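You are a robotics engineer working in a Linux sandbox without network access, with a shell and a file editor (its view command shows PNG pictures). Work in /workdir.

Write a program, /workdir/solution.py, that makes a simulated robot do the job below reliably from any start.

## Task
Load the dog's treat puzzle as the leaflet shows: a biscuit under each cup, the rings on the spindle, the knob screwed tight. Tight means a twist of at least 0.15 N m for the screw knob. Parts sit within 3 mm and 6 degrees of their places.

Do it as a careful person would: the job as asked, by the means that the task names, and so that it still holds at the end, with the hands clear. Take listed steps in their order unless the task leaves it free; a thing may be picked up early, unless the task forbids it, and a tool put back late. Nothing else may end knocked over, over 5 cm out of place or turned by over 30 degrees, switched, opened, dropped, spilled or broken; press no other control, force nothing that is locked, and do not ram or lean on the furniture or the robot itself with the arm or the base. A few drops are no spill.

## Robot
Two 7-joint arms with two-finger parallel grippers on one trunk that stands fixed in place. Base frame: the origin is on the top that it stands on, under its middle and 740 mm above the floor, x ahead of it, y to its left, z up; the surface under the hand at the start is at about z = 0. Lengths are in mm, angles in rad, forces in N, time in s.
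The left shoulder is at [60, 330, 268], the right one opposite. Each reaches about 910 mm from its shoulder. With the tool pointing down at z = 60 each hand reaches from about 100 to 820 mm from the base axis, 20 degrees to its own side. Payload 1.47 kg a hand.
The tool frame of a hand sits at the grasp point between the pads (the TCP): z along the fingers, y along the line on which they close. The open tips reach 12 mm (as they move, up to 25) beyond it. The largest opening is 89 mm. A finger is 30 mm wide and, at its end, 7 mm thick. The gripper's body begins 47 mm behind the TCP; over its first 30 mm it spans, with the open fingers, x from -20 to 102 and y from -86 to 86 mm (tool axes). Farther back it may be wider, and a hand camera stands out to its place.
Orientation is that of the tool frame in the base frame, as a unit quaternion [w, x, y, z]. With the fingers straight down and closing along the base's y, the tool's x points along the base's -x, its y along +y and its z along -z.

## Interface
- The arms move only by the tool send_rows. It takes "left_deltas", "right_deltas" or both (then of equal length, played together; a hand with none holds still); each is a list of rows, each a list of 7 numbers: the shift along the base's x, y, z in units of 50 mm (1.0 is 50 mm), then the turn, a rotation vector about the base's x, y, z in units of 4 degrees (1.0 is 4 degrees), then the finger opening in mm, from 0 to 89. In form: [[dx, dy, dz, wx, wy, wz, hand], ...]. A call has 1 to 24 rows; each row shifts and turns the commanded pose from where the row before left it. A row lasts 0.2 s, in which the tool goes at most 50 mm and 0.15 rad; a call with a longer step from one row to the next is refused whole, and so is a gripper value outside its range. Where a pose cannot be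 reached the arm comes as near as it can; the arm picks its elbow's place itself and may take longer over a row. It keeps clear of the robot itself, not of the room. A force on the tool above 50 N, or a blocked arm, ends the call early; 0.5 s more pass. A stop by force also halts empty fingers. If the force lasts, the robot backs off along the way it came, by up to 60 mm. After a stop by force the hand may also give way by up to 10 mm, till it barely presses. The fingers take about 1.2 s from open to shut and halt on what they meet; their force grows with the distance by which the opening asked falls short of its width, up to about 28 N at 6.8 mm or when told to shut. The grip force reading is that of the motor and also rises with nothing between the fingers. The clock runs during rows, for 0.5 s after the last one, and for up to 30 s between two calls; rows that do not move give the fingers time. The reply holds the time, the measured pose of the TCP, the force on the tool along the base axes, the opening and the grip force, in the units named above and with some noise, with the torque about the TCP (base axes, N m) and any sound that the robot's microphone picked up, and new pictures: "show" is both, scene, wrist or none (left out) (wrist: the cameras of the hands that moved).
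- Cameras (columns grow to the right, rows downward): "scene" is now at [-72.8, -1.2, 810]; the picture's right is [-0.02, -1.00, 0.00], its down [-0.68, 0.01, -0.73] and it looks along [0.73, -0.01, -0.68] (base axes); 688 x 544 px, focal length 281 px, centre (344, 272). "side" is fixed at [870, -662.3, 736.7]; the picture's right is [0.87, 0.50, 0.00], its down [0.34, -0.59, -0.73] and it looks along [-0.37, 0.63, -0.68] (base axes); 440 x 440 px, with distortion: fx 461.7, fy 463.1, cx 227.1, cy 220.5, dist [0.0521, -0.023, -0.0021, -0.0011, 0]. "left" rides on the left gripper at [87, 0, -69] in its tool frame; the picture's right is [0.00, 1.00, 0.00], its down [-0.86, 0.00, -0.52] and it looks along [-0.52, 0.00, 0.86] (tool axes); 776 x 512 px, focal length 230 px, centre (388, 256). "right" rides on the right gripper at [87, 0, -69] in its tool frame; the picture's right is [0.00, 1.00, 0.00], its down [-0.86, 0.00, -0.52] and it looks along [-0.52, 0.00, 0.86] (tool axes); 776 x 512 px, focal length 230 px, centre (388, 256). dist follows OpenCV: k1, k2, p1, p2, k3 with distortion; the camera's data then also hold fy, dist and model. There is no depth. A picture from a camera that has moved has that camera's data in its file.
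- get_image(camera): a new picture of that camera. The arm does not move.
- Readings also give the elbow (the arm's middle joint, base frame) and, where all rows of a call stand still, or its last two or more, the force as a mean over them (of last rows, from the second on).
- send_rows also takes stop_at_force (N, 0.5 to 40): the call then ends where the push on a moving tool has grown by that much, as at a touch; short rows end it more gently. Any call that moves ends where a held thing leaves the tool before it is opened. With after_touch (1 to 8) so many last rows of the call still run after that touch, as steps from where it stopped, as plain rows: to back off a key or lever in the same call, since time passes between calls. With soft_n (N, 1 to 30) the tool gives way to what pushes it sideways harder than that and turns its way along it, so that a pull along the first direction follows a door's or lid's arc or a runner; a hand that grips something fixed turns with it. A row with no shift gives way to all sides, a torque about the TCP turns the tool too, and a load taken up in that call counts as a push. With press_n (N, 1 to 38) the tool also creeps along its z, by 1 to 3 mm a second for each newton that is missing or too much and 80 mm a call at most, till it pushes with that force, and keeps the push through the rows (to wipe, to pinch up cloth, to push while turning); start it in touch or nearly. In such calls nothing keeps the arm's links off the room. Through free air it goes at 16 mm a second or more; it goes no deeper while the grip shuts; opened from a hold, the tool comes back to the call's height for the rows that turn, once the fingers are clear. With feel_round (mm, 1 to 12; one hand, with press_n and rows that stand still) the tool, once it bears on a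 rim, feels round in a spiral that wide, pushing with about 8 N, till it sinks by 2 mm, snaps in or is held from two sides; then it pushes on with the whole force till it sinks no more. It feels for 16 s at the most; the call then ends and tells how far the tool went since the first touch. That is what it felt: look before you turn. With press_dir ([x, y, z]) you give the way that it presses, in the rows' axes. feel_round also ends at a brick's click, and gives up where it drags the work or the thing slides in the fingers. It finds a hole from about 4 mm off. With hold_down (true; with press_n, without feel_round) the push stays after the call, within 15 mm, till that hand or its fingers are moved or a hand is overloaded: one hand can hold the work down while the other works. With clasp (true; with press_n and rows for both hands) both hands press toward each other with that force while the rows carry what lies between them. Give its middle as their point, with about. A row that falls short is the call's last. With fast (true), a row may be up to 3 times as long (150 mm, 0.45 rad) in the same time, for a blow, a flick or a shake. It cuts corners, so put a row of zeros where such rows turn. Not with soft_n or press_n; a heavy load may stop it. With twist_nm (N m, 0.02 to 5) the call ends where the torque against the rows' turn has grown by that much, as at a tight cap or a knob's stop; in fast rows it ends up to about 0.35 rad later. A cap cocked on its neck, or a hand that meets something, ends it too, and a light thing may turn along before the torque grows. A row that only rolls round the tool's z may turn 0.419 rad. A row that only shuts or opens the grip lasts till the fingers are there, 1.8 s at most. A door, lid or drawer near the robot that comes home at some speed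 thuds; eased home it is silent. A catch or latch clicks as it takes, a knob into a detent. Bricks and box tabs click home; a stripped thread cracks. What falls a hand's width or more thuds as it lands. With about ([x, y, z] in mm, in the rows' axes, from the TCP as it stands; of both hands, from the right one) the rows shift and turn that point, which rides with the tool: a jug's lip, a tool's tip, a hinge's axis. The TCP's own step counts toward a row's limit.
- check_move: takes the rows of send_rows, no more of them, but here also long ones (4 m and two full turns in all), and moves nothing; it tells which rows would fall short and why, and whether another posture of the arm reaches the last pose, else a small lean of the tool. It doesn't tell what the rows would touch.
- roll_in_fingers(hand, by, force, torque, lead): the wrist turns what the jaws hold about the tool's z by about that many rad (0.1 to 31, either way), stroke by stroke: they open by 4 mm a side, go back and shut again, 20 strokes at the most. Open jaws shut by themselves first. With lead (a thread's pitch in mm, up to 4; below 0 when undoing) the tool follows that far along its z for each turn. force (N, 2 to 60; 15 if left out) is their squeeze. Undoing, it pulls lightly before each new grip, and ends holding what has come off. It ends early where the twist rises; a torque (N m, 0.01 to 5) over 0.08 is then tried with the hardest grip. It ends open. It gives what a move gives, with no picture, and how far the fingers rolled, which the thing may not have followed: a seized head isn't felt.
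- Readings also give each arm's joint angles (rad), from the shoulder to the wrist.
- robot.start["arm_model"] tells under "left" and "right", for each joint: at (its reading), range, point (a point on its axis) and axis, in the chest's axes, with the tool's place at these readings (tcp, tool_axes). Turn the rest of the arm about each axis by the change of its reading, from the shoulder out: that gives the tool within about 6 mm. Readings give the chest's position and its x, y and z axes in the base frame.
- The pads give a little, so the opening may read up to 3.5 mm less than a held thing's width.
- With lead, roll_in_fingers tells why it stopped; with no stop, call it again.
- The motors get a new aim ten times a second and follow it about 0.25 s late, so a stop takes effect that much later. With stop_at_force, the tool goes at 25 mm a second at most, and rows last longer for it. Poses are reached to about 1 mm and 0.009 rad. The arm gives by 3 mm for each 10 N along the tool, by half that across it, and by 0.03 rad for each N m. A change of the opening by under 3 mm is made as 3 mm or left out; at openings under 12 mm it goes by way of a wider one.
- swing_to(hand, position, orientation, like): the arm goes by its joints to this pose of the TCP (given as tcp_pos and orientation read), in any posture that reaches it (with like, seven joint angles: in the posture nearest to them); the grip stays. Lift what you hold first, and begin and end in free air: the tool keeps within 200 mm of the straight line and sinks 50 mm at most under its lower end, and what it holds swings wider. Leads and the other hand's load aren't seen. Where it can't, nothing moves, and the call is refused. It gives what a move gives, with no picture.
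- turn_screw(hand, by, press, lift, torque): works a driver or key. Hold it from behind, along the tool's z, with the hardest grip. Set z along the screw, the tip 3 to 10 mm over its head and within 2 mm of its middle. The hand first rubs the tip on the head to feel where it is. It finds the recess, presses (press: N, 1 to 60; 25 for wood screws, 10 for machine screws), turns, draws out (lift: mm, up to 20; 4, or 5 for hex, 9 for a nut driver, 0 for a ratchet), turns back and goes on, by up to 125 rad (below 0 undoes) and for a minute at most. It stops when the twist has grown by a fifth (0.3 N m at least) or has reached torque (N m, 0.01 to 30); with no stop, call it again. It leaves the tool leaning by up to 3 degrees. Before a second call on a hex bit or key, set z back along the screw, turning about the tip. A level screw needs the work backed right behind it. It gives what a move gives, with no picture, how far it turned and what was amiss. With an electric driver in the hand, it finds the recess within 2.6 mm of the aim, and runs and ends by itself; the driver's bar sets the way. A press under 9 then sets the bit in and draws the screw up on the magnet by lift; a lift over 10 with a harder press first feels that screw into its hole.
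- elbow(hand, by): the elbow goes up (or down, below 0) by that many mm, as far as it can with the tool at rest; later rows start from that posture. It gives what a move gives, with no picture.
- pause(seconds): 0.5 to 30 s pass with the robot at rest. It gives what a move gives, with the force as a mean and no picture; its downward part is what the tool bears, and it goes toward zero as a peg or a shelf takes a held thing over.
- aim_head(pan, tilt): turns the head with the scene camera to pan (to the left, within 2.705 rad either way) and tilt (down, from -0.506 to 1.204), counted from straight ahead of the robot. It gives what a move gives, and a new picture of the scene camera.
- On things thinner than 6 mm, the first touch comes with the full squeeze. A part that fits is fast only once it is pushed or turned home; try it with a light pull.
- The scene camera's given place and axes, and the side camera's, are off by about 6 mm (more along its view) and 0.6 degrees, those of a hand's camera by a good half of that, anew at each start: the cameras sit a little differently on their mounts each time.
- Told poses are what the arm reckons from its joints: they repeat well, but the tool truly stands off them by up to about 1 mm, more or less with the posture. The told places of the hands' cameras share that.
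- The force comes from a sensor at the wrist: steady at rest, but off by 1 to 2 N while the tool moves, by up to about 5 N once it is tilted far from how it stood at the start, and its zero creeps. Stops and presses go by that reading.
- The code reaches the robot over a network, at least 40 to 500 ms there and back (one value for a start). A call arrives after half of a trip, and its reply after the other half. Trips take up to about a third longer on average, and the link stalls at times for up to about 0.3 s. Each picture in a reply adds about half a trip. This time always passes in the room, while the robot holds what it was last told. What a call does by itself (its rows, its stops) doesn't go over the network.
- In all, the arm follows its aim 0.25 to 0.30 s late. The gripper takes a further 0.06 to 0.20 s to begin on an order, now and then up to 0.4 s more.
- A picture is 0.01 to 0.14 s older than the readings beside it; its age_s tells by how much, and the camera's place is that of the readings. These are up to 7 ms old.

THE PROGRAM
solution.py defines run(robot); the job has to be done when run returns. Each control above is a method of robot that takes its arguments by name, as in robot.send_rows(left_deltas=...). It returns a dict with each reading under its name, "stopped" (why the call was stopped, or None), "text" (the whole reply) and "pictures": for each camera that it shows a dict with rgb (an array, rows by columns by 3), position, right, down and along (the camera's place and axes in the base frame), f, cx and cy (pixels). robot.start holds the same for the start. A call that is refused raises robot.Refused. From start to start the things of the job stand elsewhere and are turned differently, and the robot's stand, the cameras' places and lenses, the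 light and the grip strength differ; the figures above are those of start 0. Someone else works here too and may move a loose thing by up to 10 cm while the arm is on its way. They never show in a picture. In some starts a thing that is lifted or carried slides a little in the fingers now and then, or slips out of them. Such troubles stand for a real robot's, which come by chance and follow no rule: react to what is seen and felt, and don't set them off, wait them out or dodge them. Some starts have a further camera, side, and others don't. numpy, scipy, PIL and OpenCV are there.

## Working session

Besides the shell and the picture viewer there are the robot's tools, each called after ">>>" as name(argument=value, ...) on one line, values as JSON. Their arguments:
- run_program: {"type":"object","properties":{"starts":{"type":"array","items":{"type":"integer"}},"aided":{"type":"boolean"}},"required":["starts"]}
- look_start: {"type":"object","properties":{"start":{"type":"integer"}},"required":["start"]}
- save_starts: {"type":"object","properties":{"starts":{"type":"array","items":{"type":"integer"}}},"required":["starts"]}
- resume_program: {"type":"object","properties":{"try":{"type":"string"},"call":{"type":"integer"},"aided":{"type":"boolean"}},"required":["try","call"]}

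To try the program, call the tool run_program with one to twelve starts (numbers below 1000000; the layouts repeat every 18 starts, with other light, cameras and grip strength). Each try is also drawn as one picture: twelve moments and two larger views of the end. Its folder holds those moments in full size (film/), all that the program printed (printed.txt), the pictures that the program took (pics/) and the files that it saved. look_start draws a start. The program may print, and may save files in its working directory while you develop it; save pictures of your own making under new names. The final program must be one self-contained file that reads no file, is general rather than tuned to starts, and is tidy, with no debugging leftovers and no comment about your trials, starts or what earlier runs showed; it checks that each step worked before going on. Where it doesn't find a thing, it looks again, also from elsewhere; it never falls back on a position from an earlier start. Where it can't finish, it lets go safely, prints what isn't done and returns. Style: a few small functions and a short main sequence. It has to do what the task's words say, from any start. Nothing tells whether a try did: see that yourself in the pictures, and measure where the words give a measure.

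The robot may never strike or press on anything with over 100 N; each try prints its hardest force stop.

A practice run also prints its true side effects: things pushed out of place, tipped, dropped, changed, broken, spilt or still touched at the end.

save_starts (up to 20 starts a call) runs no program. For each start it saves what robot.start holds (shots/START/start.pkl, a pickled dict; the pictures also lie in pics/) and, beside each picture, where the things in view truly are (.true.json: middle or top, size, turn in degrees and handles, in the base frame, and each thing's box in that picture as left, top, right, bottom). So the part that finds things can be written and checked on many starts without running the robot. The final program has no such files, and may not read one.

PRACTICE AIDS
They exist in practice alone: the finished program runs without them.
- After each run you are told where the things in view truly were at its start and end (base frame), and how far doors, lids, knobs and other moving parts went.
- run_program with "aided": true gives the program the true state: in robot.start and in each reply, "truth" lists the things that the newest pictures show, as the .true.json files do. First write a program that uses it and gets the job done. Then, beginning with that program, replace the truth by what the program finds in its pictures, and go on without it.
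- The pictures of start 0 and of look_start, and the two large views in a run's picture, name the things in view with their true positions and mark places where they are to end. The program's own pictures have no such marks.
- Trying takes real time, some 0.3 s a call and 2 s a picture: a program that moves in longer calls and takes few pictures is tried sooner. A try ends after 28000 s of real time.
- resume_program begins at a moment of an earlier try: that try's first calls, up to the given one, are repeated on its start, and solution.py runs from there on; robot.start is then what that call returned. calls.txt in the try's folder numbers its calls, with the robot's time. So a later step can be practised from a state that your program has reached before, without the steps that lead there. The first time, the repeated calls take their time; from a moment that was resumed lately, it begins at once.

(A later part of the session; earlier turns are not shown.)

```bash
cd /workdir && cat src/c_task.py
```

```text
# ---------------------------------------------------------------- the work top

# place: the foot of the part in the board's frame; mouth: the height where it
# enters; proud: how far above its place it may stay till it is screwed down.
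Step = namedtuple("Step", "kind place mouth proud", defaults=(0,))
BISCUITS = [Step("marrow biscuit", (s.x, s.y, BOARD_TOP), BOARD_TOP + 5) for s in SEATS.values()]
CUPS = [Step(f"{c} cup", (s.x, s.y, BOARD_TOP), BOARD_TOP + 8) for c, s in SEATS.items()]
RINGS = [Step(kind, (0, 0, SPINDLE_FOOT + 12 * n), SPINDLE_TOP)
         for n, kind in enumerate(("ring biscuit", "chew ring") * 2)]
KNOB = Step("screw knob", (0, 0, SPINDLE_FOOT + 48), SPINDLE_TOP, 9)
LEAFLET = [*BISCUITS, *CUPS, *RINGS, KNOB]

# Where the cameras are pointed in a search.
BOARD_LOOKOUTS = [(500, -50, 0), (500, 80, 0), (500, -180, 0)]
LOOKOUTS = {"parts tray": (520, 260, 0), "treat tray": (520, -360, 0)}
ELSEWHERE = [(x, y, 0) for x in (450, 650) for y in (-50, -330, 230)]

SAME_TILT = (3, 3, 3, 0.1, 0.1, 6)      # the slack of a fit that does not tip the part
LEANS = [radians(angle) * way for angle in (10, 20) for way in level(np.arange(8) * pi / 4)]


def symmetry(kind):
    """The turn after which a part looks the same, or 0 for a round one."""
    sides = KINDS[kind].shape[0].sides
    return 2 * pi / sides if sides else 0


def standing_poses(kind):
    yaws = np.arange(0, symmetry(kind), radians(9)) if symmetry(kind) else [0]
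    return [pose(turn=(0, 0, yaw)) for yaw in yaws]


def fallen_poses(kind):
    """The ways in which a part may lean or lie, each with its foot at the origin."""
    leans = (30, 60, 90) if KINDS[kind].treat else (30, 60, 90, 115, 180)
    face_down = pose(turn=(0, 0, -KINDS[kind].shape[0].phase))
    poses = [pose(turn=(0, 0, yaw)) @ pose(turn=(0, lean, 0)) @ face_down
             for yaw, lean in radians(grid(np.arange(0, 360, 15), leans))]
    return [nudged(T, -Thing(kind, T).foot) for T in poses]


def locate(views, guess, others, rise):
    """The likeness and the pose of the best match near the guess, or up to rise above it."""
    def graded(rough):
        part = fit(views, rough, (3, 3, 3, 3, 3, 6), others)
        return grade(views, part, others), part

    searches = [([guess.T] + [guess.turned(lean) for lean in LEANS], 6)]
    for poses in standing_poses(guess.kind), fallen_poses(guess.kind):
        searches.append(([nudged(T, guess.foot) for T in poses], 12))
    found = [graded(guess)]
    for poses, aside in searches:
        if max(found, key=first)[0] < SURE:
            shifts = grid(span(aside, 2), span(aside, 2), np.arange(-4, rise + 2, 2))
            found += map(graded, candidates(views, guess.kind, poses, shifts, others))
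    likeness, part = max(found, key=first)
    if likeness < SURE or part.lies:
        found.append(graded(part.flipped()))
    like, part = max(found, key=lambda match: match[0] + 0.04 * match[1].T[2, 2]); log('   locate', [v.n for v in views], part.kind, part.middle, 'moved', part.middle - guess.middle, 'tilt', np.degrees(tilt(part.T)), 'like', like, dev_true(part))  #DEV
    return max(found, key=lambda match: match[0] + 0.04 * match[1].T[2, 2])


class Bench:
    """What is known of the things on the top, and the two hands that work there."""

    def __init__(self, robot):
        self.hands = Hand(robot, "left"), Hand(robot, "right")
        self.hand = self.hands[0]
        self.board = None
        self.trays, self.loose, self.done = [], [], []
        self.bumps = []         # points where the fingers met something unseen
        self.tight = False

    def use(self, hand):
        """Makes this hand the working one, with the other out of its way."""
        for other in self.hands:
            if other is not hand:
                other.park()
        self.hand = hand
        return hand

    def use_nearest(self, point):
        return self.use(self.hands[int(point[1] < 0)])

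    def look_down_on(self, point, height):
        """A view from straight above, by the working hand if it gets there."""
        hand = self.hand
        if not hand.reaches(hand.viewpoint(point, height)):
            hand = self.use_nearest(point)
        hand.travel(hand.viewpoint(point, height))
        return hand.look()

    def look_twice(self, point, aside=(0, 45, 0)):
        """Two close views, from either side of a point."""
        sides = sorted((point + aside, point - aside), key=lambda p: -abs(p[1]))
        return [self.look_down_on(side, 150) for side in sides]

    def placed(self, step):
        return Thing(step.kind, self.board.T @ pose(step.place))

    def fixed(self):
        """The board, and the parts that are in their places on it."""
        return [self.board] + [self.placed(step) for step in self.done]

    def on_board(self, part):
        """The board and its load, without this part."""
        return [t for t in self.fixed() if t is self.board or norm(t.middle - part.middle) > 10]

    def around(self, part):
        """Everything that may hide some of this part."""
        return self.on_board(part) + [t for t in self.loose if norm(t.middle - part.middle) > 18]

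    def floor(self, points):
        """The height of what lies under these points: the board, a tray or the top."""
        heights = np.zeros(len(points))
        for thing in [*self.trays, self.board]:
            half, top = (150, BOARD_TOP) if thing is self.board else (85 + thing.shape[0].long, 4)
            heights[(np.abs(apply(inv(thing.T), points)[:, :2]) < (half, 85)).all(1)] = top
        return heights

    def obstacles(self, part):
        """Points on everything but this part."""
        points = [apply(self.board.T, grid(span(150, 6), span(84, 6), [BOARD_TOP]))]
        for thing in self.fixed() + self.trays + self.loose:
            if thing is not part:
                points.append(apply(thing.T, edges(thing.shape, np.array([1e3, 0, 0]))[0]))
        points = np.vstack(points + self.bumps)
        away = norm(points[:, :2] - part.middle[:2], axis=1)
        return points[away > KINDS[part.kind].width / 2 - 3]

    def beside(self, part):
        """The points of those obstacles that a hand on this part could meet."""
        points = self.obstacles(part)
        near = norm(points - part.middle, axis=1) < 160
        return points[near & (points[:, 2] > part.foot[2] + 1)]

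    def track_board(self, views, steps=(), held=()):
        """Brings the board's pose up to date. These steps' parts may be on it already."""
        def refined(guess):
            T = nudged(upright(guess.T), (0, 0, -guess.T[2, 3]))
            others = [*held, *(Thing(s.kind, T @ pose(s.place)) for s in (*self.done, *steps))]
            board = fit(views, Thing("board", T), (3, 3, 0.7, 0.15, 0.15, 2), others)
            log('   board', views[0].n, board.T[:3, 3], np.degrees(between(T, board.T)[1]), 'like', views[0].likeness(board, others))  #DEV
            return views[0].likeness(board, others), board

        if len(views[0].outline(self.board, [*held, *self.fixed()[1:]])[0]) < 130:
            return              # the hand hides too much of it to tell
        found = [refined(self.board)]
        if found[0][0] < SURE:
            found += map(refined, search_board(views[0], self.board.middle))
        likeness, board = max(found, key=first)
        if likeness < LIKELY - 0.05:
            raise Trouble("the puzzle board is not where it was")
        self.board = board

    def note(self, part):
        """Makes this the first of the loose parts, in place of what was thought to be there."""
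        self.forget(part)
        self.loose.insert(0, part)

    def forget(self, part):
        self.loose = [t for t in self.loose if norm((t.middle - part.middle)[:2]) > 15]

    def release(self):
        """Lets go, and notes the part as standing under the hand."""
        part = Thing(self.hand.held.kind, upright(self.hand.carried().T))
        part.T[:3, 3] = self.hand.carried().foot
        part.T[2, 3] = self.floor(part.T[None, :3, 3])[0]
        self.loose.insert(0, part)
        self.hand.let_go(9)

    def inspect(self, guess, views, others, rise=10):
        """The part that the views show near the guess, or None. In doubt it adds two more."""
        likeness, part = locate(views, guess, others, rise)
        if likeness < SURE:
            views += self.look_twice(guess.middle, (45, 0, 0))
            likeness, part = locate(views, guess, others, rise)
        return part if likeness > LIKELY else None

    def scan(self, view, kind, around, poses):
        """What looks like a part not yet known, in one of these poses, with its likeness."""
        spots = grid(span(210, 3), span(210, 3), [0]) + (*around[:2], 0)
        spots = spots[spots[:, 0] > NEAREST - 40]
        spots[:, 2] = self.floor(spots)
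        fixed = self.fixed()
        for rough in candidates([view], kind, poses, spots, fixed, 12):
            part = fit([view], rough, (3, 3, 2, 0.1, 0.1, 6), fixed)
            likeness = grade([view], part, fixed)
            new = all(norm(part.middle - t.middle) > 16 for t in fixed + self.loose)
            if new and likeness > 0.3:
                log('   cand', view.n, kind, part.middle, np.degrees(tilt(part.T)), likeness, dev_true(part))  #DEV
                yield likeness, part

    def find_board(self, around):
        """Looks for the board near a point, and calibrates the working hand's camera on it."""
        self.board = calibrate(self.hand, around)
        return self.board

    def take_stock(self, tray):
        """Notes a tray, and those of its parts that are plain to see."""
        lookout = LOOKOUTS[tray]
        view = self.look_down_on(lookout, 200)
        self.trays += filter(None, [search_tray(view, tray, lookout)])
        for kind, count in Counter(step.kind for step in LEAFLET).items():
            if ("biscuit" in kind) == (tray == "treat tray"):
                found = sorted(self.scan(view, kind, lookout, standing_poses(kind)), key=first)
                for likeness, part in found[-count:]:
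                    if likeness > SURE:
                        self.note(part)

    def search(self, kind, around):
        """The few likeliest guesses at a part that has strayed from a point.

        The second view shows what the fingers hide in the first.
        """
        views = [self.look_down_on(np.subtract(around, (back, 0, 0)), 200) for back in (0, 90)]
        found = [(likeness - norm((part.middle - around)[:2]) / 800, part)
                 for view in views for poses in (standing_poses(kind), fallen_poses(kind))
                 for likeness, part in self.scan(view, kind, around, poses)]
        return best_apart(found, 4)

    def guesses(self, kind):
        """Where a part may be: as last seen, then near there, then anywhere on the top."""
        for part in [t for t in self.loose if t.kind == kind]:
            yield part
            yield from self.search(kind, part.middle)
        for lookout in (*LOOKOUTS.values(), *ELSEWHERE):
            yield from self.search(kind, lookout)

    def find(self, kind):
        """A loose part of this kind, freshly seen from several sides, and these views."""
        for guess in self.guesses(kind):
            self.loose = [t for t in self.loose if t is not guess]
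            self.use_nearest(guess.middle)
            views, others = self.look_twice(guess.middle), self.around(guess)
            part = self.inspect(guess, views, others)
            if part and all(norm(part.middle - t.middle) > 9 for t in self.fixed()[1:]):
                if tilt(part.T) < radians(6):
                    part = fit(views, Thing(kind, upright(part.T)), SAME_TILT, others)
                self.note(part)
                self.trays = [track_tray(views[0], tray) if norm(tray.middle - part.middle) < 200
                              else tray for tray in self.trays]
                return part, views
        raise Trouble(f"no {kind} is to be seen")


# ---------------------------------------------------------------- picking

# aside: the tool's offset along its x; spare: how much wider than the part it
# opens; lift: how much higher than usual it grips.
Grasp = namedtuple("Grasp", "yaw pitch aside spare lift", defaults=(0, 0, 14, 0))


def hold_on(part, yaw):
    """The width between the jaws, and the point that the finger tips go down to."""
    kind = KINDS[part.kind]
    if not part.lies:
        return kind.width, apply(part.T, (0, 0, kind.hold))
    across, point = level(yaw + pi / 2), apply(part.T, (0, 0, part.shape[0].z1 / 2))
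    extent = (part.points - point) @ across
    point += across * (extent.min() + extent.max()) / 2
    point[2] = max(point[2] - 14, part.foot[2] + 1.5)
    return np.ptp(extent), point


def shallowness(grasp):
    """How much higher the tips are at the part's middle than at their lowest corner."""
    return 15 * abs(np.sin(grasp.pitch)) - grasp.aside * np.sin(grasp.pitch) + grasp.lift


def grasp_pose(part, grasp):
    width, point = hold_on(part, grasp.yaw)
    tips = tool_pose(point + (0, 0, shallowness(grasp)), grasp.yaw, grasp.pitch)
    return tips @ pose((grasp.aside, 0, -tip(width)))


def clearance(tool, width, spare, obstacles):
    """The least gap between the obstacles and the hand as it opens round this width."""
    x, y, z = apply(inv(tool), obstacles).T
    end, half, gap = tip(width), (width + spare) / 2, 50
    for back, front, side, low in ((-15, 15, half + 7, end), (-15, 15, half + 14, end - 14),
                                   (-19, 19, half + 30, end - 37), (-20, 102, 86, -47)):
        out = np.array([np.maximum(back - x, x - front), np.abs(y) - side, z - low])
        gap = np.min(norm(np.maximum(out, 0), axis=0) + np.minimum(out.max(0), 0), initial=gap)
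    return gap


def best_grasp(part, yaw, pitch, obstacles, lifts=(0,)):
    """The deepest and most central grasp that keeps clear of the obstacles, and its cost."""
    width, graded = hold_on(part, yaw)[0], []
    for style in grid(span(10 + 5 * (width // 25), 5), (7, 14), lifts):
        grasp = Grasp(yaw, pitch, *style)
        gap = clearance(grasp_pose(part, grasp), width, grasp.spare, obstacles)
        graded.append((10 * np.exp(-gap / 3) + (grasp.aside / 12) ** 2 + (14 - grasp.spare) / 10
                       + 3 * abs(pitch) + np.exp((shallowness(grasp) - 4) / 1.5), grasp))
    return min(graded, key=first)


def goal_poses(bench, step):
    """The poses of a part in its place that are as good as each other."""
    yaws = np.arange(0, 2 * pi - 1e-6, symmetry(step.kind) or radians(15))
    return [bench.board.T @ pose(step.place, (0, 0, yaw)) for yaw in yaws]


def routes(bench, step, part, grasp):
    """The hands and goals that this grasp allows, with how awkward each is."""
    start = grasp_pose(part, grasp)
    for hand in bench.hands:
        for goal in goal_poses(bench, step) if hand.reaches(start) else ():
            end = goal @ inv(part.T) @ start
            if hand.reaches(end):
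< truncated lines 314-336 >
...ay, so it looks for itself
        bench.use(hand)
        views = bench.look_twice(part.middle)
        part = fit(views, part, SAME_TILT, others)
        log('  relook', hand.side, [v.n for v in views], part.middle, dev_true(part))  #DEV
        bench.use(hand)
    hand.opening = hold_on(part, grasp.yaw)[0] + grasp.spare
    ready = nudged(grasp_pose(part, grasp), (0, 0, 26))
    hand.travel(ready)
    if hand.feel(ready, 4) > 3:
        raise Trouble(f"something is in the way of the {part.kind}")
    view = hand.look()
    seen = fit([*views, view], part, SAME_TILT, others)
    log('  pre', view.n, seen.T[:3, 3], between(part.T, seen.T)[0], 'like', view.likeness(seen, others), dev_true(seen))  #DEV
    if view.likeness(seen, others) < LIKELY - 0.2:
        raise Trouble(f"the {part.kind} is not where it was")
    goal = grasp_pose(seen, grasp)
    hand.move(nudged(goal, (0, 0, 24)))
    if hand.feel(goal) > 2.5:
        aside = hand.opening / 2 + 3
        tips = grid((-10, 0, 10), (-aside, aside), [tip(hand.opening)])
        bench.bumps.append(apply(hand.tool, tips))
        raise Trouble(f"the fingers met something beside the {part.kind}")
    return seen


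def pick(bench, hand, part, views, grasp):
    """Grips a part, and notes how it sits in the fingers."""
    seen = reach_for(bench, hand, part, views, grasp)
    hand.grip(hold_on(seen, grasp.yaw)[0], KINDS[part.kind].treat)
    held = Thing(part.kind, inv(hand.tool) @ seen.T)
    axis = held.T[:3, 2]        # the jaws centre the part and square it up
    held.T = nudged(held.turned(np.cross(axis, axis * (1, 0, 1))), (0, -held.middle[1], 0))
    hand.held, hand.source = held, seen.T
    bench.forget(part)
    bench.bumps.clear()
    log('  grip', hand.width, hand.squeeze, hand.held.T[:3, 3], hand.reply[hand.side + '_contact_force'])  #DEV
    if not hand.grips():
        raise Trouble(f"the fingers missed the {part.kind}")


# ---------------------------------------------------------------- parts that have fallen

PITCHES = radians(np.arange(-24, 49, 6))


def plan_righting(bench, part):
    """The best hand and grasp for a part that leans or lies, and the pitch to end at."""
    obstacles, plans = bench.beside(part), []
    along = np.arctan2(-part.T[1, 2], -part.T[0, 2])
    ways = [(along + pi * (sense < 0), pitch, sense) for sense, pitch in grid((1, -1), PITCHES)]
    ways += [(along + pi / 2, 0, 0), (along - pi / 2, 0, 0)]      # by its ends, to get it free
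    for yaw, pitch, sense in ways:
        last = np.clip(pitch + sense * tilt(part.T), PITCHES[0], PITCHES[-1])
        left = tilt(part.T) - abs(last - pitch)
        cost, grasp = best_grasp(part, yaw, pitch, obstacles, (0, 3, 6))
        cost += 8 * left + 6 * (left > radians(31))
        plans += [(cost + 0.5 * (hand.sign * part.middle[1] < 0), hand, grasp, last)
                  for hand in bench.hands if hand.reaches(grasp_pose(part, grasp))]
    if not plans:
        raise Trouble(f"the fallen {part.kind} is out of reach")
    dev_plan(part, plans, obstacles)  #DEV
    return min(plans, key=first)[1:]


def free_spot(bench, pitch):
    """The tool's pose that rests the held part where there is most room, best in a tray."""
    hand = bench.hand
    obstacles, options = bench.obstacles(hand.carried()), []
    spots = grid(np.arange(440, 620, 15), hand.sign * np.arange(60, 440, 15), [0])
    spots[:, 2] = bench.floor(spots)
    for yaw in hand.sign * radians((90, 115, 140)):
        tool = tool_pose((0, 0, 0), yaw, pitch)
        tool = nudged(tool, -hand.carried(tool).foot)
        for spot in spots:
            goal = nudged(tool, spot)
            room = min(norm(obstacles[:, :2] - spot[:2], axis=1).min() - 30, 20)
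            if room > 0 and hand.reaches(goal):
                room = min(room, clearance(goal, hand.gripped, 14, obstacles))
                options.append((room + 2 * spot[2] - abs(spot[1]) / 50 - abs(yaw), goal))
    if not options:
        raise Trouble(f"there is no room to stand the {hand.held.kind} up")
    log('  spot', max(options, key=first)[0], max(options, key=first)[1][:3, 3], np.degrees(hand.yaw(max(options, key=first)[1])))  #DEV
    return max(options, key=first)[1]


def stand_up(bench, part, views):
    """Turns a fallen part as far upright as the wrist allows, and lets it settle."""
    hand, grasp, pitch = plan_righting(bench, part)
    pick(bench, hand, part, views, grasp)
    hand.set_down(free_spot(bench, pitch))
    bench.release()


# ---------------------------------------------------------------- placing

# For a part that binds on its way in, unless it is a biscuit, which might crumble.
PUSHES = {"press_n": 5}, {"press_n": 4, "feel_round": 3}


def watch_held(hand, view):
    """Follows the held part where it slid in the fingers."""
    axes, expected = view.tool[:3, :3], hand.carried()
    slack = (0.1, 0.5, 2, 0.5, 2, 2)
    part = fit([view], expected, slack, axes=axes)
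    near = part  #DEV
    swivels = [expected.turned(angle * axes[:, 1]) for angle in radians(span(24, 4))]
    for poses, least in ([expected.T], LIKELY - 0.1), (swivels, LIKELY):
        for rough in candidates([view], part.kind, poses, np.outer(span(10, 0.7), axes[:, 2])):
            slid = fit([view], rough, slack, axes=axes)
            if view.likeness(slid) > max(view.likeness(part) + 0.08, least):
                part = slid
    shift, turn = between(expected.T, part.T)
    log('   held', view.n, shift @ axes, np.degrees(turn @ axes), 'like', view.likeness(near), view.likeness(part), 'w', hand.width, hand.squeeze, dev_held(hand))  #DEV
    if norm(shift) > 1.5 or norm(turn) > radians(4):
        hand.held = Thing(part.kind, inv(view.tool) @ part.T)


def seating_pose(bench, step):
    """The tool's pose that puts the held part in its place, with the least turn."""
    T = upright(bench.hand.carried().T)
    if symmetry(step.kind):
        spin = min((between(T, goal)[1] for goal in goal_poses(bench, step)), key=norm)
        T = nudged(T, turn=(0, 0, spin[2]))
    T[:3, 3] = bench.placed(step).T[:3, 3]
    return T @ inv(bench.hand.held.T)


def line_up(bench, step):
    """Brings the held part to just above its place, by sight; gives the pose to end at."""
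    hand = bench.hand
    for _ in range(4):
        view = hand.look()
        watch_held(hand, view)
        bench.track_board([view], held=[hand.carried()])
        seated = seating_pose(bench, step)
        hover = nudged(seated, (0, 0, step.mouth - step.place[2] + 5))
        shift, turn = between(hand.tool, hover)
        log('   off', shift, np.degrees(turn))  #DEV
        if norm(shift[:2]) < 0.6 and abs(shift[2]) < 2 and norm(turn) < radians(0.8):
            break
        if norm(shift[:2]) > 15:
            hand.travel(hover)
        else:
            hand.move(nudged(hover, (0, 0, max(0, -shift[2]))))
        if hand.tool[2, 3] > hover[2, 3] + 2:
            hand.feel(hover, 4)
    return seated


def insert(bench, step):
    """Lowers the held part till it bears in its place."""
    hand = bench.hand

    def blocked(seated):
        hand.feel(nudged(seated, (0, 0, -2)))
        log('  insert gap', hand.tool[2, 3] - seated[2, 3], between(hand.tool, seated)[0], hand.reply[hand.side + '_contact_force'], hand.width, hand.squeeze)  #DEV
        return hand.tool[2, 3] - seated[2, 3] > step.proud + 3.5

    for _ in range(3):
        seated = line_up(bench, step)
        if not blocked(seated):
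            return
        for push in () if "biscuit" in step.kind else PUSHES:
            hand.rest(2, press_dir=[0, 0, -1], **push)
            log('  felt', len(push), hand.reply['text'].split('head pan')[1].split('\n')[1:])  #DEV
            seated[:2, 3] = hand.tool[:2, 3]
            if not blocked(seated):
                return
        hand.move(nudged(hand.tool, (0, 0, 4)))
    raise Trouble(f"the {step.kind} does not go in")


def headroom(bench, part, goal):
    """The height at which a part is carried clear of what stands near its way."""
    points = bench.obstacles(part)
    way = np.linspace(part.T[:2, 3], goal[:2, 3], 30)
    near = norm(points[:, None, :2] - way, axis=2).min(1) < KINDS[part.kind].width / 2 + 45
    return np.max(points[near, 2], initial=30) + 15


def load(bench, step):
    """Brings a part to its place, or at least onto its foot if it has fallen."""
    part, views = bench.find(step.kind)
    if tilt(part.T) > radians(10):
        return stand_up(bench, part, views)
    hand, grasp, goal = plan(bench, step, part)
    pick(bench, hand, part, views, grasp)
    hand.travel(goal @ inv(hand.held.T), headroom(bench, part, goal))
    insert(bench, step)
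    hand.let_go()


def empty_hand(bench):
    """Sets a held part back where it came from, or notes where it was lost."""
    hand = bench.hand
    try:
        if hand.held and hand.grips():
            hand.set_down(hand.source @ inv(hand.held.T))
    except Trouble:
        if hand.grips():
            hand.feel(nudged(hand.tool, (0, 0, -hand.carried().foot[2])), 4)
    if hand.held:
        bench.release()


def in_place(bench, step):
    """Whether the step's part is seen in its place. One that sits askew is noted as loose."""
    views = bench.look_twice(bench.placed(step).middle)
    bench.track_board(views, [step])
    expected = bench.placed(step)
    guess = Thing(step.kind, nudged(expected.T, (0, 0, step.proud)))
    part = bench.inspect(guess, views, bench.on_board(guess), step.mouth - step.place[2])
    if not part:
        return False
    shift = part.middle - expected.middle
    log('  check', shift, np.degrees(tilt(part.T)))  #DEV
    down = -3 < shift[2] < 1.2 * step.proud + 2.5
    if down and norm(shift[:2]) < 2.8 and tilt(part.T) < radians(5):
        bench.forget(part)
        return True
    bench.note(part)
    return False


def attempt(action, bench, *details):
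    """What the action gives; after trouble None, with the hand empty again."""
    try:
        for hand in bench.hands:
            hand.unwind()
        return action(bench, *details)
    except (Trouble, bench.hand.robot.Refused) as trouble:
        print(f"Trying again, as {trouble}.")
        log('TROUBLE', trouble, bench.hand.tool[:3, 3]); dev_truth(bench.hand, getattr(details[0], 'kind', '') if details else '')  #DEV
        bench.hand.lift_elbow()
        empty_hand(bench)


def survey(bench):
    """Finds the board, the trays and the parts, and calibrates both cameras on the way."""
    for hand, tray in zip(bench.hands, LOOKOUTS):
        bench.use(hand)
        lookouts = [bench.board.middle if bench.board else BOARD_LOOKOUTS[0], *BOARD_LOOKOUTS]
        if not any(attempt(Bench.find_board, bench, around) for around in lookouts):
            raise Trouble("the puzzle board was not found")
        bench.take_stock(tray)


def complete(bench, step):
    """Works at a step till its part is seen in its place."""
    for _ in range(8):
        log('STEP', step.kind, step.place, _, 't', bench.hand.reply['clock'], 'j1', [h.reply[h.side + '_joint angles'][0] for h in bench.hands])  #DEV
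        attempt(load, bench, step)
        if attempt(in_place, bench, step):
            return bench.done.append(step)
    raise Trouble(f"the {step.kind} could not be put in its place")


def check_again(bench, steps):
    """Does those of these steps over whose parts are no longer in place."""
    for step in steps:
        if not attempt(in_place, bench, step):
            bench.done.remove(step)
            complete(bench, step)


# ---------------------------------------------------------------- the knob

TIGHT = 0.2             # N m
THREAD = 1.75           # the spindle's pitch
STROKE = 2.8            # the turn for each grip; it keeps the wrist well inside its range


def bears_twist(hand):
    """Grips the knob and turns it on in small steps; tells whether it then bears TIGHT."""
    slack = hand.twist
    hand.grip(KINDS[KNOB.kind].width)
    for _ in range(15):
        hand.send([(np.zeros(3), (0, 0, radians(-0.8)))] + [(np.zeros(3), np.zeros(3))] * 2)
        log('  twist', hand.twist - slack, hand.reply[hand.side + '_contact_force'], np.degrees(hand.yaw(hand.tool)), hand.width)  #DEV
        if hand.twist - slack > TIGHT:
            return True
    return False


def screw_down(bench):
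    """Turns the knob till it stops; tells whether it is tight."""
    guess = Thing(KNOB.kind, nudged(bench.placed(KNOB).T, (0, 0, 6)))
    hand = bench.use_nearest(guess.middle)
    views = bench.look_twice(guess.middle)
    knob = bench.inspect(guess, views, bench.on_board(guess))
    if not knob or tilt(knob.T) > radians(10):
        raise Trouble("the screw knob is not on the spindle")
    yaw = hand.outward(knob.middle)
    knob = reach_for(bench, hand, Thing(KNOB.kind, upright(knob.T)), views, Grasp(yaw))
    for _ in range(20):
        hand.move(tool_pose((*knob.middle[:2], hand.tool[2, 3]), yaw + STROKE / 2))
        reply = hand.read(hand.robot.roll_in_fingers(
            hand=hand.side, by=STROKE, force=15, torque=TIGHT, lead=THREAD))
        hand.opening = hand.width
        log('  roll', reply['clock'], hand.tool[:3, 3], reply[hand.side + '_moment'][2], hand.width, np.array(reply[hand.side + '_joint angles']), reply[hand.side + '_elbow'][2], (reply['stopped'] or '')[:40], reply['text'].split('head pan')[1].split('\n')[1:3])  #DEV
        if reply["stopped"]:
            break
    tight = bears_twist(hand)
    hand.let_go()
    return tight


def tighten(bench):
    """Screws the knob down till it both bears the twist and is seen to sit on the rings."""
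    for _ in range(3):
        if attempt(screw_down, bench) and attempt(in_place, bench, KNOB._replace(proud=0)):
            bench.tight = True
            return
        check_again(bench, [KNOB])
    raise Trouble("the screw knob does not get tight")


# ---------------------------------------------------------------- the job

def left_to_do(bench):
    left = [f"placing a {step.kind}" for step in LEAFLET if step not in bench.done]
    return left if bench.tight else [*left, "tightening the knob"]


def clear_hands(bench):
    """Sets down what is still held, and parks both hands."""
    for retreat in (lambda: empty_hand(bench), *(hand.park for hand in bench.hands)):
        try:
            retreat()
        except (Trouble, bench.hand.robot.Refused) as trouble:
            print(f"While clearing the hands: {trouble}.")


def run(robot):
    bench = Bench(robot)
    try:
        survey(bench)
        for step in BISCUITS:
            complete(bench, step)
        check_again(bench, BISCUITS[:-1])
        for step in (*CUPS, *RINGS, KNOB):
            complete(bench, step)
        tighten(bench)
        check_again(bench, CUPS)
        print("The puzzle is loaded and its knob is tight.")
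    except (Trouble, robot.Refused) as trouble:
        print(f"Stopped, as {trouble}. Not done: {', '.join(left_to_do(bench))}.")
    clear_hands(bench)
    log('END', bench.hand.reply['clock'])  #DEV
```

```bash
cd /workdir && sed -n 305,345p src/c_task.py; cat src/z_dev.py; ls; ls runs | tail -30
```

```text
def routes(bench, step, part, grasp):
    """The hands and goals that this grasp allows, with how awkward each is."""
    start = grasp_pose(part, grasp)
    for hand in bench.hands:
        for goal in goal_poses(bench, step) if hand.reaches(start) else ():
            end = goal @ inv(part.T) @ start
            if hand.reaches(end):
                turns = [wrap(hand.yaw(T) - hand.outward(T[:3, 3])) for T in (start, end)]
                yield 0.3 * norm(turns) ** 2 + 0.5 * (hand.sign * part.middle[1] < -20), hand, goal


def plan(bench, step, part):
    """The best hand, grasp and goal for bringing the part to its place."""
    obstacles, plans = bench.beside(part), []
    for yaw, pitch in radians(grid(np.arange(0, 360, 5), (0, 10, 20, 28))):
        route = min(routes(bench, step, part, Grasp(yaw, pitch)), key=first, default=None)
        if route:
            awkwardness, hand, goal = route
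            cost, grasp = best_grasp(part, yaw, pitch, obstacles)
            plans.append((cost + awkwardness, hand, grasp, goal))
    if not plans:
        raise Trouble(f"the {part.kind} is out of reach")
    dev_plan(part, plans, obstacles)  #DEV
    return min(plans, key=first)[1:]


def reach_for(bench, hand, part, views, grasp):
    """Lowers the open fingers round a part; gives the part as it was seen on the way."""
    others = bench.around(part)
    if hand is not bench.hand:      # each arm is off in its own way, so it looks for itself
        bench.use(hand)
        views = bench.look_twice(part.middle)
        part = fit(views, part, SAME_TILT, others)
        log('  relook', hand.side, [v.n for v in views], part.middle, dev_true(part))  #DEV
        bench.use(hand)
    hand.opening = hold_on(part, grasp.yaw)[0] + grasp.spare
    ready = nudged(grasp_pose(part, grasp), (0, 0, 26))
    hand.travel(ready)
    if hand.feel(ready, 4) > 3:


import pickle, os
np.set_printoptions(precision=2, suppress=True, linewidth=200)
_n = [0]
_truth = [[]]
def fmt(x):
    if isinstance(x, (tuple, list)): return '(' + ' '.join(fmt(y) for y in x) + ')'
    if isinstance(x, np.ndarray): return '[' + ' '.join(f'{y:.2f}' for y in x.ravel()) + ']'
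    return f'{x:.2f}' if isinstance(x, (float, np.floating)) else str(x)
def log(*a):
    if __name__ == 'devlib': return print(*[fmt(x) for x in a], flush=True)
    with open('log.txt', 'a') as f: print(*[fmt(x) for x in a], file=f)
def dev_record(hand):
    _n[0] += 1
    _truth[0] = hand.reply.get('truth', [])
    r = dict(hand.reply); r['pictures'] = {k: {**p, 'rgb': cv2.imencode('.png', p['rgb'])[1]} for k, p in r['pictures'].items()}
    pickle.dump(dict(reply=r, side=hand.side, err=hand.camera_error, held=hand.held and (hand.held.kind, hand.held.T)), open(f'v{_n[0]:03d}.pkl', 'wb'))
    return f'v{_n[0]}'
def dev_truth(hand, kind):
    if 'truth' in hand.reply:
        for t in hand.robot.get_image(camera='scene')['truth']:
            if t.get('tilt', 0) > 3 or t['name'].replace(' puzzle', '') == kind: log('   TRUTH', t['name'], t['centre'], t['yaw'], t['tilt'])
def dev_true(c, axes=np.eye(3)):
    ts = [t for t in _truth[0] if t['name'].replace(' puzzle', '') == c.kind]
    if not ts: return ''
    t = min(ts, key=lambda t: norm(np.array(t['centre']) - c.middle))
    return 'TRUE ' + fmt((np.array(t['centre']) - c.middle) @ axes) + f" tilt {t['tilt']}"
def dev_held(hand):
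    return dev_true(hand.carried(), hand.tool[:3, :3])
def dev_plan(part, plans, obstacles):
    best = min(plans, key=first); g = best[2]
    log('  plan', best[0], best[1].side, np.degrees(g[:2]), g[2:], 'gap', clearance(grasp_pose(part, g), hold_on(part, g.yaw)[0], g.spare, obstacles), 'end', np.degrees(best[3]) if np.ndim(best[3]) == 0 else '')
brief.sh
build.py
colstat.py
devlib.py
dv.py
ed.py
geo.pkl
geo.py
geofit.py
geofit2.py
harness.py
harness2.py
leaf.py
lib0.py
mkh.py
mont.py
pics
rect.py
runs
shots
slides.py
sol_017.py
sol_023.py
sol_025.py
sol_027.py
sol_final1.py
solution.py
src
src_old1
src_old2
start0
summ.py
t1.py
t10.py
t11.py
t2.py
t3.py
t4.py
t5.py
t6.py
t7.py
t8.py
t9.py
t_a.py
t_board.py
t_like.py
t_marrow.py
t_plan.py
t_show.py
t_tray.py
t_tray2.py
view
vis0.py
026_start4
027_start100
027_start101
027_start102
027_start103
027_start104
027_start105
027_start106
027_start107
027_start108
027_start109
027_start110
027_start111
028_start101
028_start108
028_start111
028_start29
028_start35
029_start202
029_start203
029_start204
029_start205
029_start206
029_start207
029_start208
029_start209
029_start210
029_start211
029_start212
029_start213
```

```bash
cd /workdir && cat src/a_vision.py
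```

```text
"""Loads the dog's treat puzzle in the order of its leaflet.

Every part is found by fitting its shape to the pictures of the hand cameras,
set down under force control, and looked at again before the next step begins.
Poses are 4 x 4 matrices in the base frame; lengths are in mm, angles in rad.
"""
from collections import Counter, namedtuple
from contextlib import suppress
from dataclasses import dataclass
from functools import lru_cache
from operator import itemgetter

import cv2
import numpy as np
from numpy import pi, radians
from numpy.linalg import inv, norm
from scipy.optimize import least_squares
from scipy.spatial.transform import Rotation


class Trouble(Exception):
    """A step did not work."""


first = itemgetter(0)


# ---------------------------------------------------------------- poses

def pose(shift=(0, 0, 0), turn=(0, 0, 0)):
    T = np.eye(4)
    T[:3, :3] = Rotation.from_rotvec(turn).as_matrix()
    T[:3, 3] = shift
    return T


def nudged(T, shift=(0, 0, 0), turn=(0, 0, 0)):
    """T, turned about its own origin and shifted, both in the base's axes."""
    moved = pose(turn=turn) @ T
    moved[:3, 3] = T[:3, 3] + shift
    return moved


def between(A, B):
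    """The shift and the turn that nudge A to B."""
    turn = Rotation.from_matrix(B[:3, :3] @ A[:3, :3].T).as_rotvec()
    return B[:3, 3] - A[:3, 3], turn


def apply(T, points):
    return np.asarray(points) @ T[:3, :3].T + T[:3, 3]


def tilt(T):
    return np.arccos(np.clip(T[2, 2], -1, 1))


def upright(T):
    """T, turned the shortest way till its z points up."""
    return nudged(T, turn=unit(np.cross(T[:3, 2], (0, 0, 1))) * tilt(T))


def unit(v):
    return v / (norm(v, axis=-1, keepdims=True) + 1e-9)


def wrap(angle, period=2 * pi):
    return (angle + period / 2) % period - period / 2


def grid(*axes):
    return np.stack(np.meshgrid(*axes), -1).reshape(-1, len(axes)).astype(float)


def span(half, step):
    return np.arange(-half, half + step / 2, step)


# ---------------------------------------------------------------- the puzzle

# An upright prism or cone, round if it has no sides. r0 and r1 are its inner
# radius at the foot and at the top; its bore widens upward by flare. A square
# one becomes an oblong by long, which is added to both its ends along x.
Solid = namedtuple("Solid", "colour z0 z1 r0 r1 bore flare sides phase x y long",
                   defaults=(0, 0, 0, 0, 0, 0, 0))
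Seat = namedtuple("Seat", "sides phase x y")
# width: between the jaws; hold: the height of the finger tips on the part.
# A treat is soft, and the same either way up.
Kind = namedtuple("Kind", "shape height width hold treat", defaults=(0, 0, False))

BOARD_TOP, SPINDLE_FOOT, SPINDLE_TOP = 20.6, 26.5, 91.1
SEATS = {"red": Seat(0, 0, -98, 42), "yellow": Seat(4, 0, 98, 42),
         "green": Seat(6, pi / 6, -98, -42), "blue": Seat(5, -pi / 2, 98, -42)}


def seat_shape(colour):
    seat = SEATS[colour]
    return (Solid(colour, BOARD_TOP, BOARD_TOP + 8, 24.25, 24.25, 20.2, 1.7, *seat),
            Solid(colour, BOARD_TOP, BOARD_TOP + 5, 14.6, 14.6, 11.6, 1.0, 0, 0, seat.x, seat.y))


def cup_shape(colour):
    return (Solid(colour, 0, 27.9, 19.4, 19.4, 0, 0, *SEATS[colour][:2]),
            Solid(colour, 27.9, 47.9, 7.3, 8.8))


KINDS = {
    "board": Kind(sum(map(seat_shape, SEATS), ()) + (
        Solid(None, BOARD_TOP, SPINDLE_FOOT, 17.8, 17.8),
        Solid(None, SPINDLE_FOOT, SPINDLE_TOP, 6, 6)), SPINDLE_TOP),
    "parts tray": Kind((Solid(None, 13, 13.5, 84.6, 84.6, 82, sides=4, long=55),), 14),
    "treat tray": Kind((Solid(None, 13, 13.5, 84.6, 84.6, 82, sides=4, long=35),), 14),
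    "marrow biscuit": Kind((Solid("tan", 0.8, 18.8, 10, 10), Solid(None, 18.8, 19.6, 9, 8.6),
                            Solid("brown", 19.6, 19.8, 5.4, 5.4)), 20, 20, 10.5, True),
    "ring biscuit": Kind((Solid("brown", 0.2, 11.5, 21, 21, 8.6),), 12, 42, 2, True),
    "chew ring": Kind((Solid("purple", 0, 11.9, 24.55, 24.55, 6.6),), 12, 49.2, 2, True),
    "screw knob": Kind((Solid("orange", 0, 17.2, 17.6, 17.8),
                        Solid("orange", 17.2, 23.9, 16, 15)), 28, 36, 3),
    **{f"{colour} cup": Kind(cup_shape(colour), 48, 20, 31) for colour in SEATS},
}

# The range of hue, in degrees, and the least saturation of each colour.
COLOURS = {"red": (-14, 12, 0.4), "brown": (12, 29, 0.33), "orange": (14, 37, 0.5),
           "tan": (12, 41, 0.27), "yellow": (35, 62, 0.58), "green": (95, 148, 0.36),
           "blue": (205, 236, 0.38), "purple": (244, 290, 0.27)}


@dataclass(eq=False)
class Thing:
    kind: str
    T: np.ndarray

    @property
    def shape(self):
        return KINDS[self.kind].shape

    @property
    def middle(self):
        return apply(self.T, (0, 0, KINDS[self.kind].height / 2))

    @property
    def lies(self):
        return tilt(self.T) > radians(40)

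    @property
    def points(self):
        return apply(self.T, np.vstack([points for points, _ in rims(self.shape)]))

    @property
    def foot(self):
        """The point under the middle that is level with the lowest one."""
        return np.r_[self.middle[:2], self.points[:, 2].min()]

    def turned(self, turn):
        """The pose after a turn about the middle."""
        return pose(self.middle, turn) @ pose(-self.middle) @ self.T

    def flipped(self):
        """The thing end for end, with its body where it was."""
        return Thing(self.kind, self.T @ pose((0, 0, self.shape[0].z1), (0, pi, 0)))


def contains(solid, points, margin=0.1):
    x, y = points[..., 0] - solid.x, points[..., 1] - solid.y
    r = np.hypot(x, y)
    if solid.sides:
        r *= np.cos(wrap(np.arctan2(y, x) - solid.phase, 2 * pi / solid.sides))
    z = points[..., 2]
    up = (z - solid.z0) / (solid.z1 - solid.z0)
    inner = solid.bore + solid.flare * up + margin if solid.bore else -1
    return ((z > solid.z0 + margin) & (z < solid.z1 - margin)
            & (r > inner) & (r < solid.r0 + (solid.r1 - solid.r0) * up - margin))


def level(angles):
    return np.stack([np.cos(angles), np.sin(angles), np.zeros_like(angles)], -1)


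def rim(solid, radius, z, pitch):
    """Points along one level edge of a solid, and the edge's direction there."""
    if solid.sides:
        half = pi / solid.sides
        count = max(1, int(2 * radius * np.tan(half) / pitch))
        angles = solid.phase + np.repeat(np.arange(solid.sides), count) * 2 * half
        along = np.tile(np.linspace(-1, 1, count + 2)[1:-1], solid.sides) * np.tan(half)
    else:
        angles = np.linspace(0, 2 * pi, max(6, int(2 * pi * radius / pitch)), endpoint=False)
        along = 0 * angles
    ways = level(angles + pi / 2)
    points = (level(angles) + along[:, None] * ways) * (radius + solid.long, radius, 0)
    return points + (solid.x, solid.y, z), ways


@lru_cache(None)
def rims(shape):
    found = []
    for s in shape:
        circles = [(s.r0, s.z0), (s.r1, s.z1), (s.bore, s.z0), (s.bore + s.flare, s.z1)]
        found += [rim(s, r, z, 6 if s.long else 2) for r, z in circles if r]
    return found


def flanks(solid, eye):
    """Points along a solid's upright edges, or along its outline as seen from eye."""
    axis = np.array([solid.x, solid.y, 0])
    if solid.sides:
        half = pi / solid.sides
        outs = level(solid.phase + (2 * np.arange(solid.sides) + 1) * half) / np.cos(half)
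    else:
        x, y, z = eye - axis
        radius = solid.r0 + (solid.r1 - solid.r0) * (z - solid.z0) / (solid.z1 - solid.z0)
        spread = np.arccos(np.clip(radius / (np.hypot(x, y) + 1e-9), -1, 1))
        outs = level(np.arctan2(y, x) + np.array([spread, -spread]))
    up = np.linspace(0, 1, int((solid.z1 - solid.z0) / 2) + 2)[1:-1, None]
    for out in outs:
        foot = axis + solid.r0 * out + (0, 0, solid.z0)
        rise = (solid.r1 - solid.r0) * out + (0, 0, solid.z1 - solid.z0)
        yield foot + up * rise, np.ones_like(up) * unit(rise)


def edges(shape, eye):
    found = rims(shape) + [edge for solid in shape for edge in flanks(solid, eye)]
    return np.vstack([p for p, _ in found]), np.vstack([w for _, w in found])


@lru_cache(None)
def flesh(shape):
    """Points well inside the shape, by the colour that they show."""
    points = {}
    for s in shape:
        if s.colour:
            radius = (s.r0 + s.bore + s.flare / 2) / 2 if s.bore else 0.6 * s.r0
            ups = (0.2, 0.8) if s.z1 - s.z0 > 15 else (0.6,)
            for up in ups:
                points.setdefault(s.colour, []).append(
                    rim(s, radius, s.z0 + up * (s.z1 - s.z0), 14)[0])
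    return {colour: np.vstack(p) for colour, p in points.items()}


# ---------------------------------------------------------------- the gripper

MOUNT = pose((86.6, 0, -68.6), (0, -0.5436, 0)) @ pose(turn=(0, 0, pi / 2))


def tip(opening):
    """How far the finger tips reach beyond the TCP: they swing on 55 mm links."""
    return np.sqrt(55 ** 2 - (opening / 2 - 9) ** 2) - 30


def finger_boxes(opening):
    """Low and high corners, in the tool frame, of boxes round the fingers."""
    end, y = tip(opening), opening / 2
    boxes = [((-19, -y - 30, -60), (19, y + 30, end - 37))]
    for thick, back in ((7, 0), (14, 14)):
        boxes += [((-15, y, end - 37), (15, y + thick, end - back)),
                  ((-15, -y - thick, end - 37), (15, -y, end - back))]
    return np.array(boxes, float)


# ---------------------------------------------------------------- seeing

LIKELY, SURE = 0.45, 0.57       # grades of likeness between a picture and a thing


def lookup(image, pixels):
    """The image's values at an array of pixels; zero outside of it."""
    flat = pixels.reshape(-1, 2).astype(np.float32)
    rows = np.resize(flat, (len(flat) // 4096 + 1, min(4096, len(flat) + 1), 2))
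    values = cv2.remap(image, rows, None, cv2.INTER_LINEAR)
    channels = image.shape[2:]
    return values.reshape(-1, *channels)[:len(flat)].reshape(*pixels.shape[:-1], *channels)


def colour_maps(rgb):
    hsv = cv2.cvtColor(cv2.GaussianBlur(rgb.astype(np.float32) / 255, (0, 0), 1), cv2.COLOR_RGB2HSV)
    maps = {}
    for colour, (low, high, least) in COLOURS.items():
        off = np.abs(wrap(hsv[..., 0] - (low + high) / 2, 360)) - (high - low) / 2
        match = np.clip(0.5 - off / 4, 0, 1) * np.clip(0.5 + (hsv[..., 1] - least) / 0.12, 0, 1)
        maps[colour] = cv2.GaussianBlur(match.astype(np.float32), (0, 0), 1)
    return maps


def gradients(rgb):
    """Colour slopes in linear light, where blur does not move an edge."""
    light = cv2.GaussianBlur((rgb.astype(np.float32) / 255) ** 2.2, (0, 0), 0.6)
    around = cv2.GaussianBlur(light.mean(2), (0, 0), 6)[..., None] + 0.01
    gain = 0.2 / around ** 0.6
    return cv2.Scharr(light, -1, 1, 0) * gain, cv2.Scharr(light, -1, 0, 1) * gain


class View:
    """A picture of a hand camera, ready for matching shapes."""

    def __init__(self, picture, opening, camera_error):
        self.told = pose(picture["position"])
        axes = np.array([picture["right"], picture["down"], picture["along"]]).T
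        self.told[:3, :3] = Rotation.from_matrix(axes).as_matrix()
        self.camera = self.told @ camera_error
        self.tool = self.told @ inv(MOUNT)
        self.opening = opening
        self.f = picture["f"]
        self.centre = np.array([picture["cx"], picture["cy"]]) - 0.5
        self.colours = colour_maps(picture["rgb"])
        self.grey = picture["rgb"].mean(2).astype(np.float32) + 1
        self.gx, self.gy = gradients(picture["rgb"])
        self.ridges = [self.ridge_map(k * pi / 8) for k in range(8)]

    def ridge_map(self, angle):
        """Where there is an edge across this direction, give or take a pixel."""
        along, across = (self.gx * np.float32(np.cos(a)) + self.gy * np.float32(np.sin(a))
                         for a in (angle, angle + pi / 2))
        strength = np.clip(norm(along, axis=2) - 0.7 * norm(across, axis=2), 0, 1)
        return cv2.GaussianBlur(cv2.dilate(strength, np.ones((3, 3))), (0, 0), 1)

    def project(self, points, camera=None):
        seen = apply(inv(self.camera if camera is None else camera), points)
        return self.f * seen[..., :2] / np.maximum(seen[..., 2:], 1) + self.centre

    def sees(self, points, things=()):
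        """Which points lie in the picture, hidden by neither the hand nor the things."""
        eye = self.camera[:3, 3]
        pixels = self.project(points)
        clear = ((pixels > 4) & (pixels < self.centre * (2, 1.58) - 4)).all(1)
        start, end = apply(inv(self.tool), eye), apply(inv(self.tool), points)
        for low, high in finger_boxes(self.opening):
            a, b = ((corner - start) / (end - start + 1e-9) for corner in (low - 0.8, high + 0.8))
            clear &= np.minimum(a, b).max(1) > np.minimum(np.maximum(a, b).min(1), 1)
        for thing in things:
            local = apply(inv(thing.T), points)
            rays = unit(apply(inv(thing.T), eye) - local)
            for s in thing.shape:
                size = np.hypot(1.25 * max(s.r0, s.r1), (s.z1 - s.z0) / 2)
                gap = (s.x, s.y, (s.z0 + s.z1) / 2) - local
                ahead = (gap * rays).sum(1)
                near = np.flatnonzero(clear & (norm(gap - ahead[:, None] * rays, axis=1) < size))
                steps = np.maximum(ahead[near, None] - size, 0.5) + np.arange(0, 2 * size, 0.9)
                marched = local[near, None] + steps[..., None] * rays[near, None]
                clear[near[contains(s, marched).any(1)]] = False
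        return clear

    def outline(self, thing, others=()):
        """The thing's visible edge points, and the edges' normals in the picture."""
        points, ways = edges(thing.shape, apply(inv(thing.T), self.camera[:3, 3]))
        ahead, points = apply(thing.T, points + 0.1 * ways), apply(thing.T, points)
        shown = self.sees(points, [thing, *others])
        ways = unit(self.project(ahead[shown]) - self.project(points[shown]))
        return points[shown], ways[:, ::-1] * (-1, 1)

    def nearest_edges(self, pixels, normals, reach):
        """How far along each normal the picture's edge lies, and its strength."""
        steps = span(reach + 0.5, 0.5)
        slope = 0
        for aside in (-1, 0, 1):
            line = pixels + aside * normals[:, ::-1] * (1, -1)
            line = line[:, None] + steps[:, None] * normals[:, None]
            slope = slope + (lookup(self.gx, line) * normals[:, None, :1]
                             + lookup(self.gy, line) * normals[:, None, 1:]) / 3
        slope = norm(slope, axis=2)
        before, here, after = slope[:, :-2], slope[:, 1:-1], slope[:, 2:]
        peaks = ((here >= before) & (here > after)) * here * np.exp(-(steps[1:-1] / reach) ** 2)
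        best = np.arange(len(pixels)), peaks.argmax(1)
        bend = np.minimum(before[best] - 2 * here[best] + after[best], -1e-6)
        offsets = steps[1:-1][best[1]] + np.clip((before[best] - after[best]) / bend / 4, -0.5, 0.5)
        return offsets, np.minimum(here[best], 1) * (peaks[best] > 0)

    def colour_match(self, thing, shifts, others=None):
        """The share of the thing that shows its colour, for each shift of it."""
        shares = []
        for colour, points in flesh(thing.shape[:1] if thing.lies else thing.shape).items():
            points = apply(thing.T, points)
            if others is not None:
                points = points[self.sees(points, others)]
            if len(points):
                pixels = self.project(points + shifts[:, None])
                shares.append(lookup(self.colours[colour], pixels).mean(1))
        if not shares:
            return np.zeros(len(shifts))
        return np.mean(shares, 0) if thing.kind == "board" else np.min(shares, 0)

    def edge_match(self, thing, shifts, others=()):
        """The share of the thing's edges that the picture shows, for each shift of it."""
        points, normals = self.outline(thing, others)
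        bins = np.round(np.arctan2(normals[:, 1], normals[:, 0]) * 8 / pi).astype(int) % 8
        pixels = self.project(points + shifts[:, None])
        total = sum(lookup(self.ridges[k], pixels[:, bins == k]).sum(1) for k in range(8))
        return total / (len(points) + 10)

    def sharpness(self, points, normals):
        """The share of these edge points that the picture shows right where they are."""
        offsets, strength = self.nearest_edges(self.project(points), normals, 2)
        shown = np.minimum(2 * strength, 1) * np.exp(-(offsets / 1.2) ** 2)
        return shown.sum() / (len(points) + 10)

    def likeness(self, thing, others=()):
        """From 0 to 1: how well the picture bears out the thing at its exact pose."""
        colour = self.colour_match(thing, np.zeros((1, 3)), others)[0]
        return self.sharpness(*self.outline(thing, others)) * min(1, colour / 0.7)

    def shows_through(self, thing, behind):
        """How well the picture shows those edges behind the thing that it should hide."""
        points, normals = self.outline(behind)
        hidden = ~self.sees(points, [thing])
        return self.sharpness(points[hidden], normals[hidden])


def fit(views, thing, slack, others=(), axes=np.eye(3), reaches=(4, 3, 3, 2, 2, 2, 1.5, 1.5, 1.5)):
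    """The thing, moved so that its edges lie on those of the pictures.

    slack is how far it may well be from its pose: three shifts and three turns
    in degrees, along the given axes.
    """
    basis = np.kron(np.eye(2), axes)
    prior = basis @ np.diag(1 / np.r_[slack[:3], radians(slack[3:])] ** 2) @ basis.T
    fitted = Thing(thing.kind, thing.T)
    for reach in reaches:
        normal, pull = prior.copy(), prior @ np.concatenate(between(fitted.T, thing.T))
        for view in views:
            points, normals = view.outline(fitted, others)
            pixels = view.project(points)
            offsets, strength = view.nearest_edges(pixels, normals, reach)
            slopes = np.stack([((view.project(points + 0.01 * e) - pixels) * normals).sum(1) * 100
                               for e in np.eye(3)], 1)
            slopes = np.hstack([slopes, np.cross(points - fitted.T[:3, 3], slopes)])
            weights = (strength / (1 + (offsets / (0.45 * reach)) ** 2)) ** 2
            normal += slopes.T @ (slopes * weights[:, None])
            pull += slopes.T @ (offsets * weights)
        change = 1.3 * np.linalg.solve(normal, pull)
        fitted.T = nudged(fitted.T, change[:3], change[3:])
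    return fitted


def grade(views, part, others):
    """The part's likeness in these views. It counts against it if the board shows through."""
    board = next(thing for thing in others if thing.kind == "board")
    through = np.mean([view.shows_through(part, board) for view in views])
    likeness = np.mean([view.likeness(part, others) for view in views])
    return likeness * np.clip((0.56 - through) / 0.15, 0, 1)


def best_apart(scored, count):
    """The things with the highest scores, no two of them in the same place."""
    best = []
    for _, thing in sorted(scored, key=first, reverse=True):
        if len(best) < count and all(norm(thing.middle - b.middle) > 18 for b in best):
            best.append(thing)
    return best


def candidates(views, kind, poses, shifts, others=(), count=1):
    """The best matches of a kind among all these poses, each under all these shifts."""
    colours = [np.min([view.colour_match(Thing(kind, T), shifts) for view in views], 0)
               for T in poses]
    least = max(0.1, 0.6 * np.max(colours))
    scored = []
    for T, colour in zip(poses, colours):
        likely = np.flatnonzero(colour > least)
        patches = np.round(shifts[likely] / 50)
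        for patch in np.unique(patches, axis=0):
            among = likely[(patches == patch).all(1)]
            middle = shifts[among].mean(0)
            score = colour[among] * sum(view.edge_match(
                Thing(kind, nudged(T, middle)), shifts[among] - middle, others) for view in views)
            scored.append((score.max(), Thing(kind, nudged(T, shifts[among[score.argmax()]]))))
    return best_apart(scored, count)


def search_board(view, around, heights=(0,)):
    """The best guess, if there is any, at the board's pose near a point."""
    turns = [pose((*around[:2], 0), (0, 0, yaw)) for yaw in np.arange(0, 2 * pi, radians(4))]
    for rough in candidates([view], "board", turns, grid(span(200, 5), span(200, 5), [0])):
        turns = [nudged(rough.T, turn=(0, 0, yaw)) for yaw in radians(span(3, 1))]
        yield from candidates([view], "board", turns, grid(span(6, 1), span(6, 1), heights))


def match_rim(view, tray, turn, shift, steps):
    """The tray, moved within these bounds onto the bright line of its rim, and how well it fits."""
    wall = tray.shape[0]
    crest = rim(wall, (wall.r0 + wall.bore) / 2, wall.z1, 10)[0]
    lines = cv2.GaussianBlur(view.grey, (0, 0), 0.7) / cv2.GaussianBlur(view.grey, (0, 0), 2) - 1
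    lines = cv2.dilate(np.clip(lines / 0.08, 0, 1), np.ones((1 + 2 * int(shift / steps / 2),) * 2))
    poses = [nudged(tray.T, turn=(0, 0, yaw)) for yaw in radians(span(turn, min(2, turn / 6)))]
    shifts = grid(span(shift, shift / steps), span(shift, shift / steps), [0])
    scores = np.array([lookup(lines, view.project(apply(T, crest) + shifts[:, None])).mean(1)
                       - 0.02 * norm(shifts, axis=1) / shift for T in poses])
    best = np.unravel_index(scores.argmax(), scores.shape)
    return Thing(tray.kind, nudged(poses[best[0]], shifts[best[1]])), scores[best]


def track_tray(view, tray):
    """The tray with its pose made exact, if the picture shows enough of it."""
    moved, score = match_rim(view, tray, 3, 7, 10)
    log('   tray', view.n, tray.kind, moved.T[:3, 3], np.degrees(between(tray.T, moved.T)[1][2]), score)  #DEV
    return moved if score > 0.4 else tray


def search_tray(view, kind, around):
    """The tray that lies near a point, or None."""
    tray, score = match_rim(view, Thing(kind, pose(around)), 90, 120, 30)
    return track_tray(view, tray) if score > 0.5 else None
```

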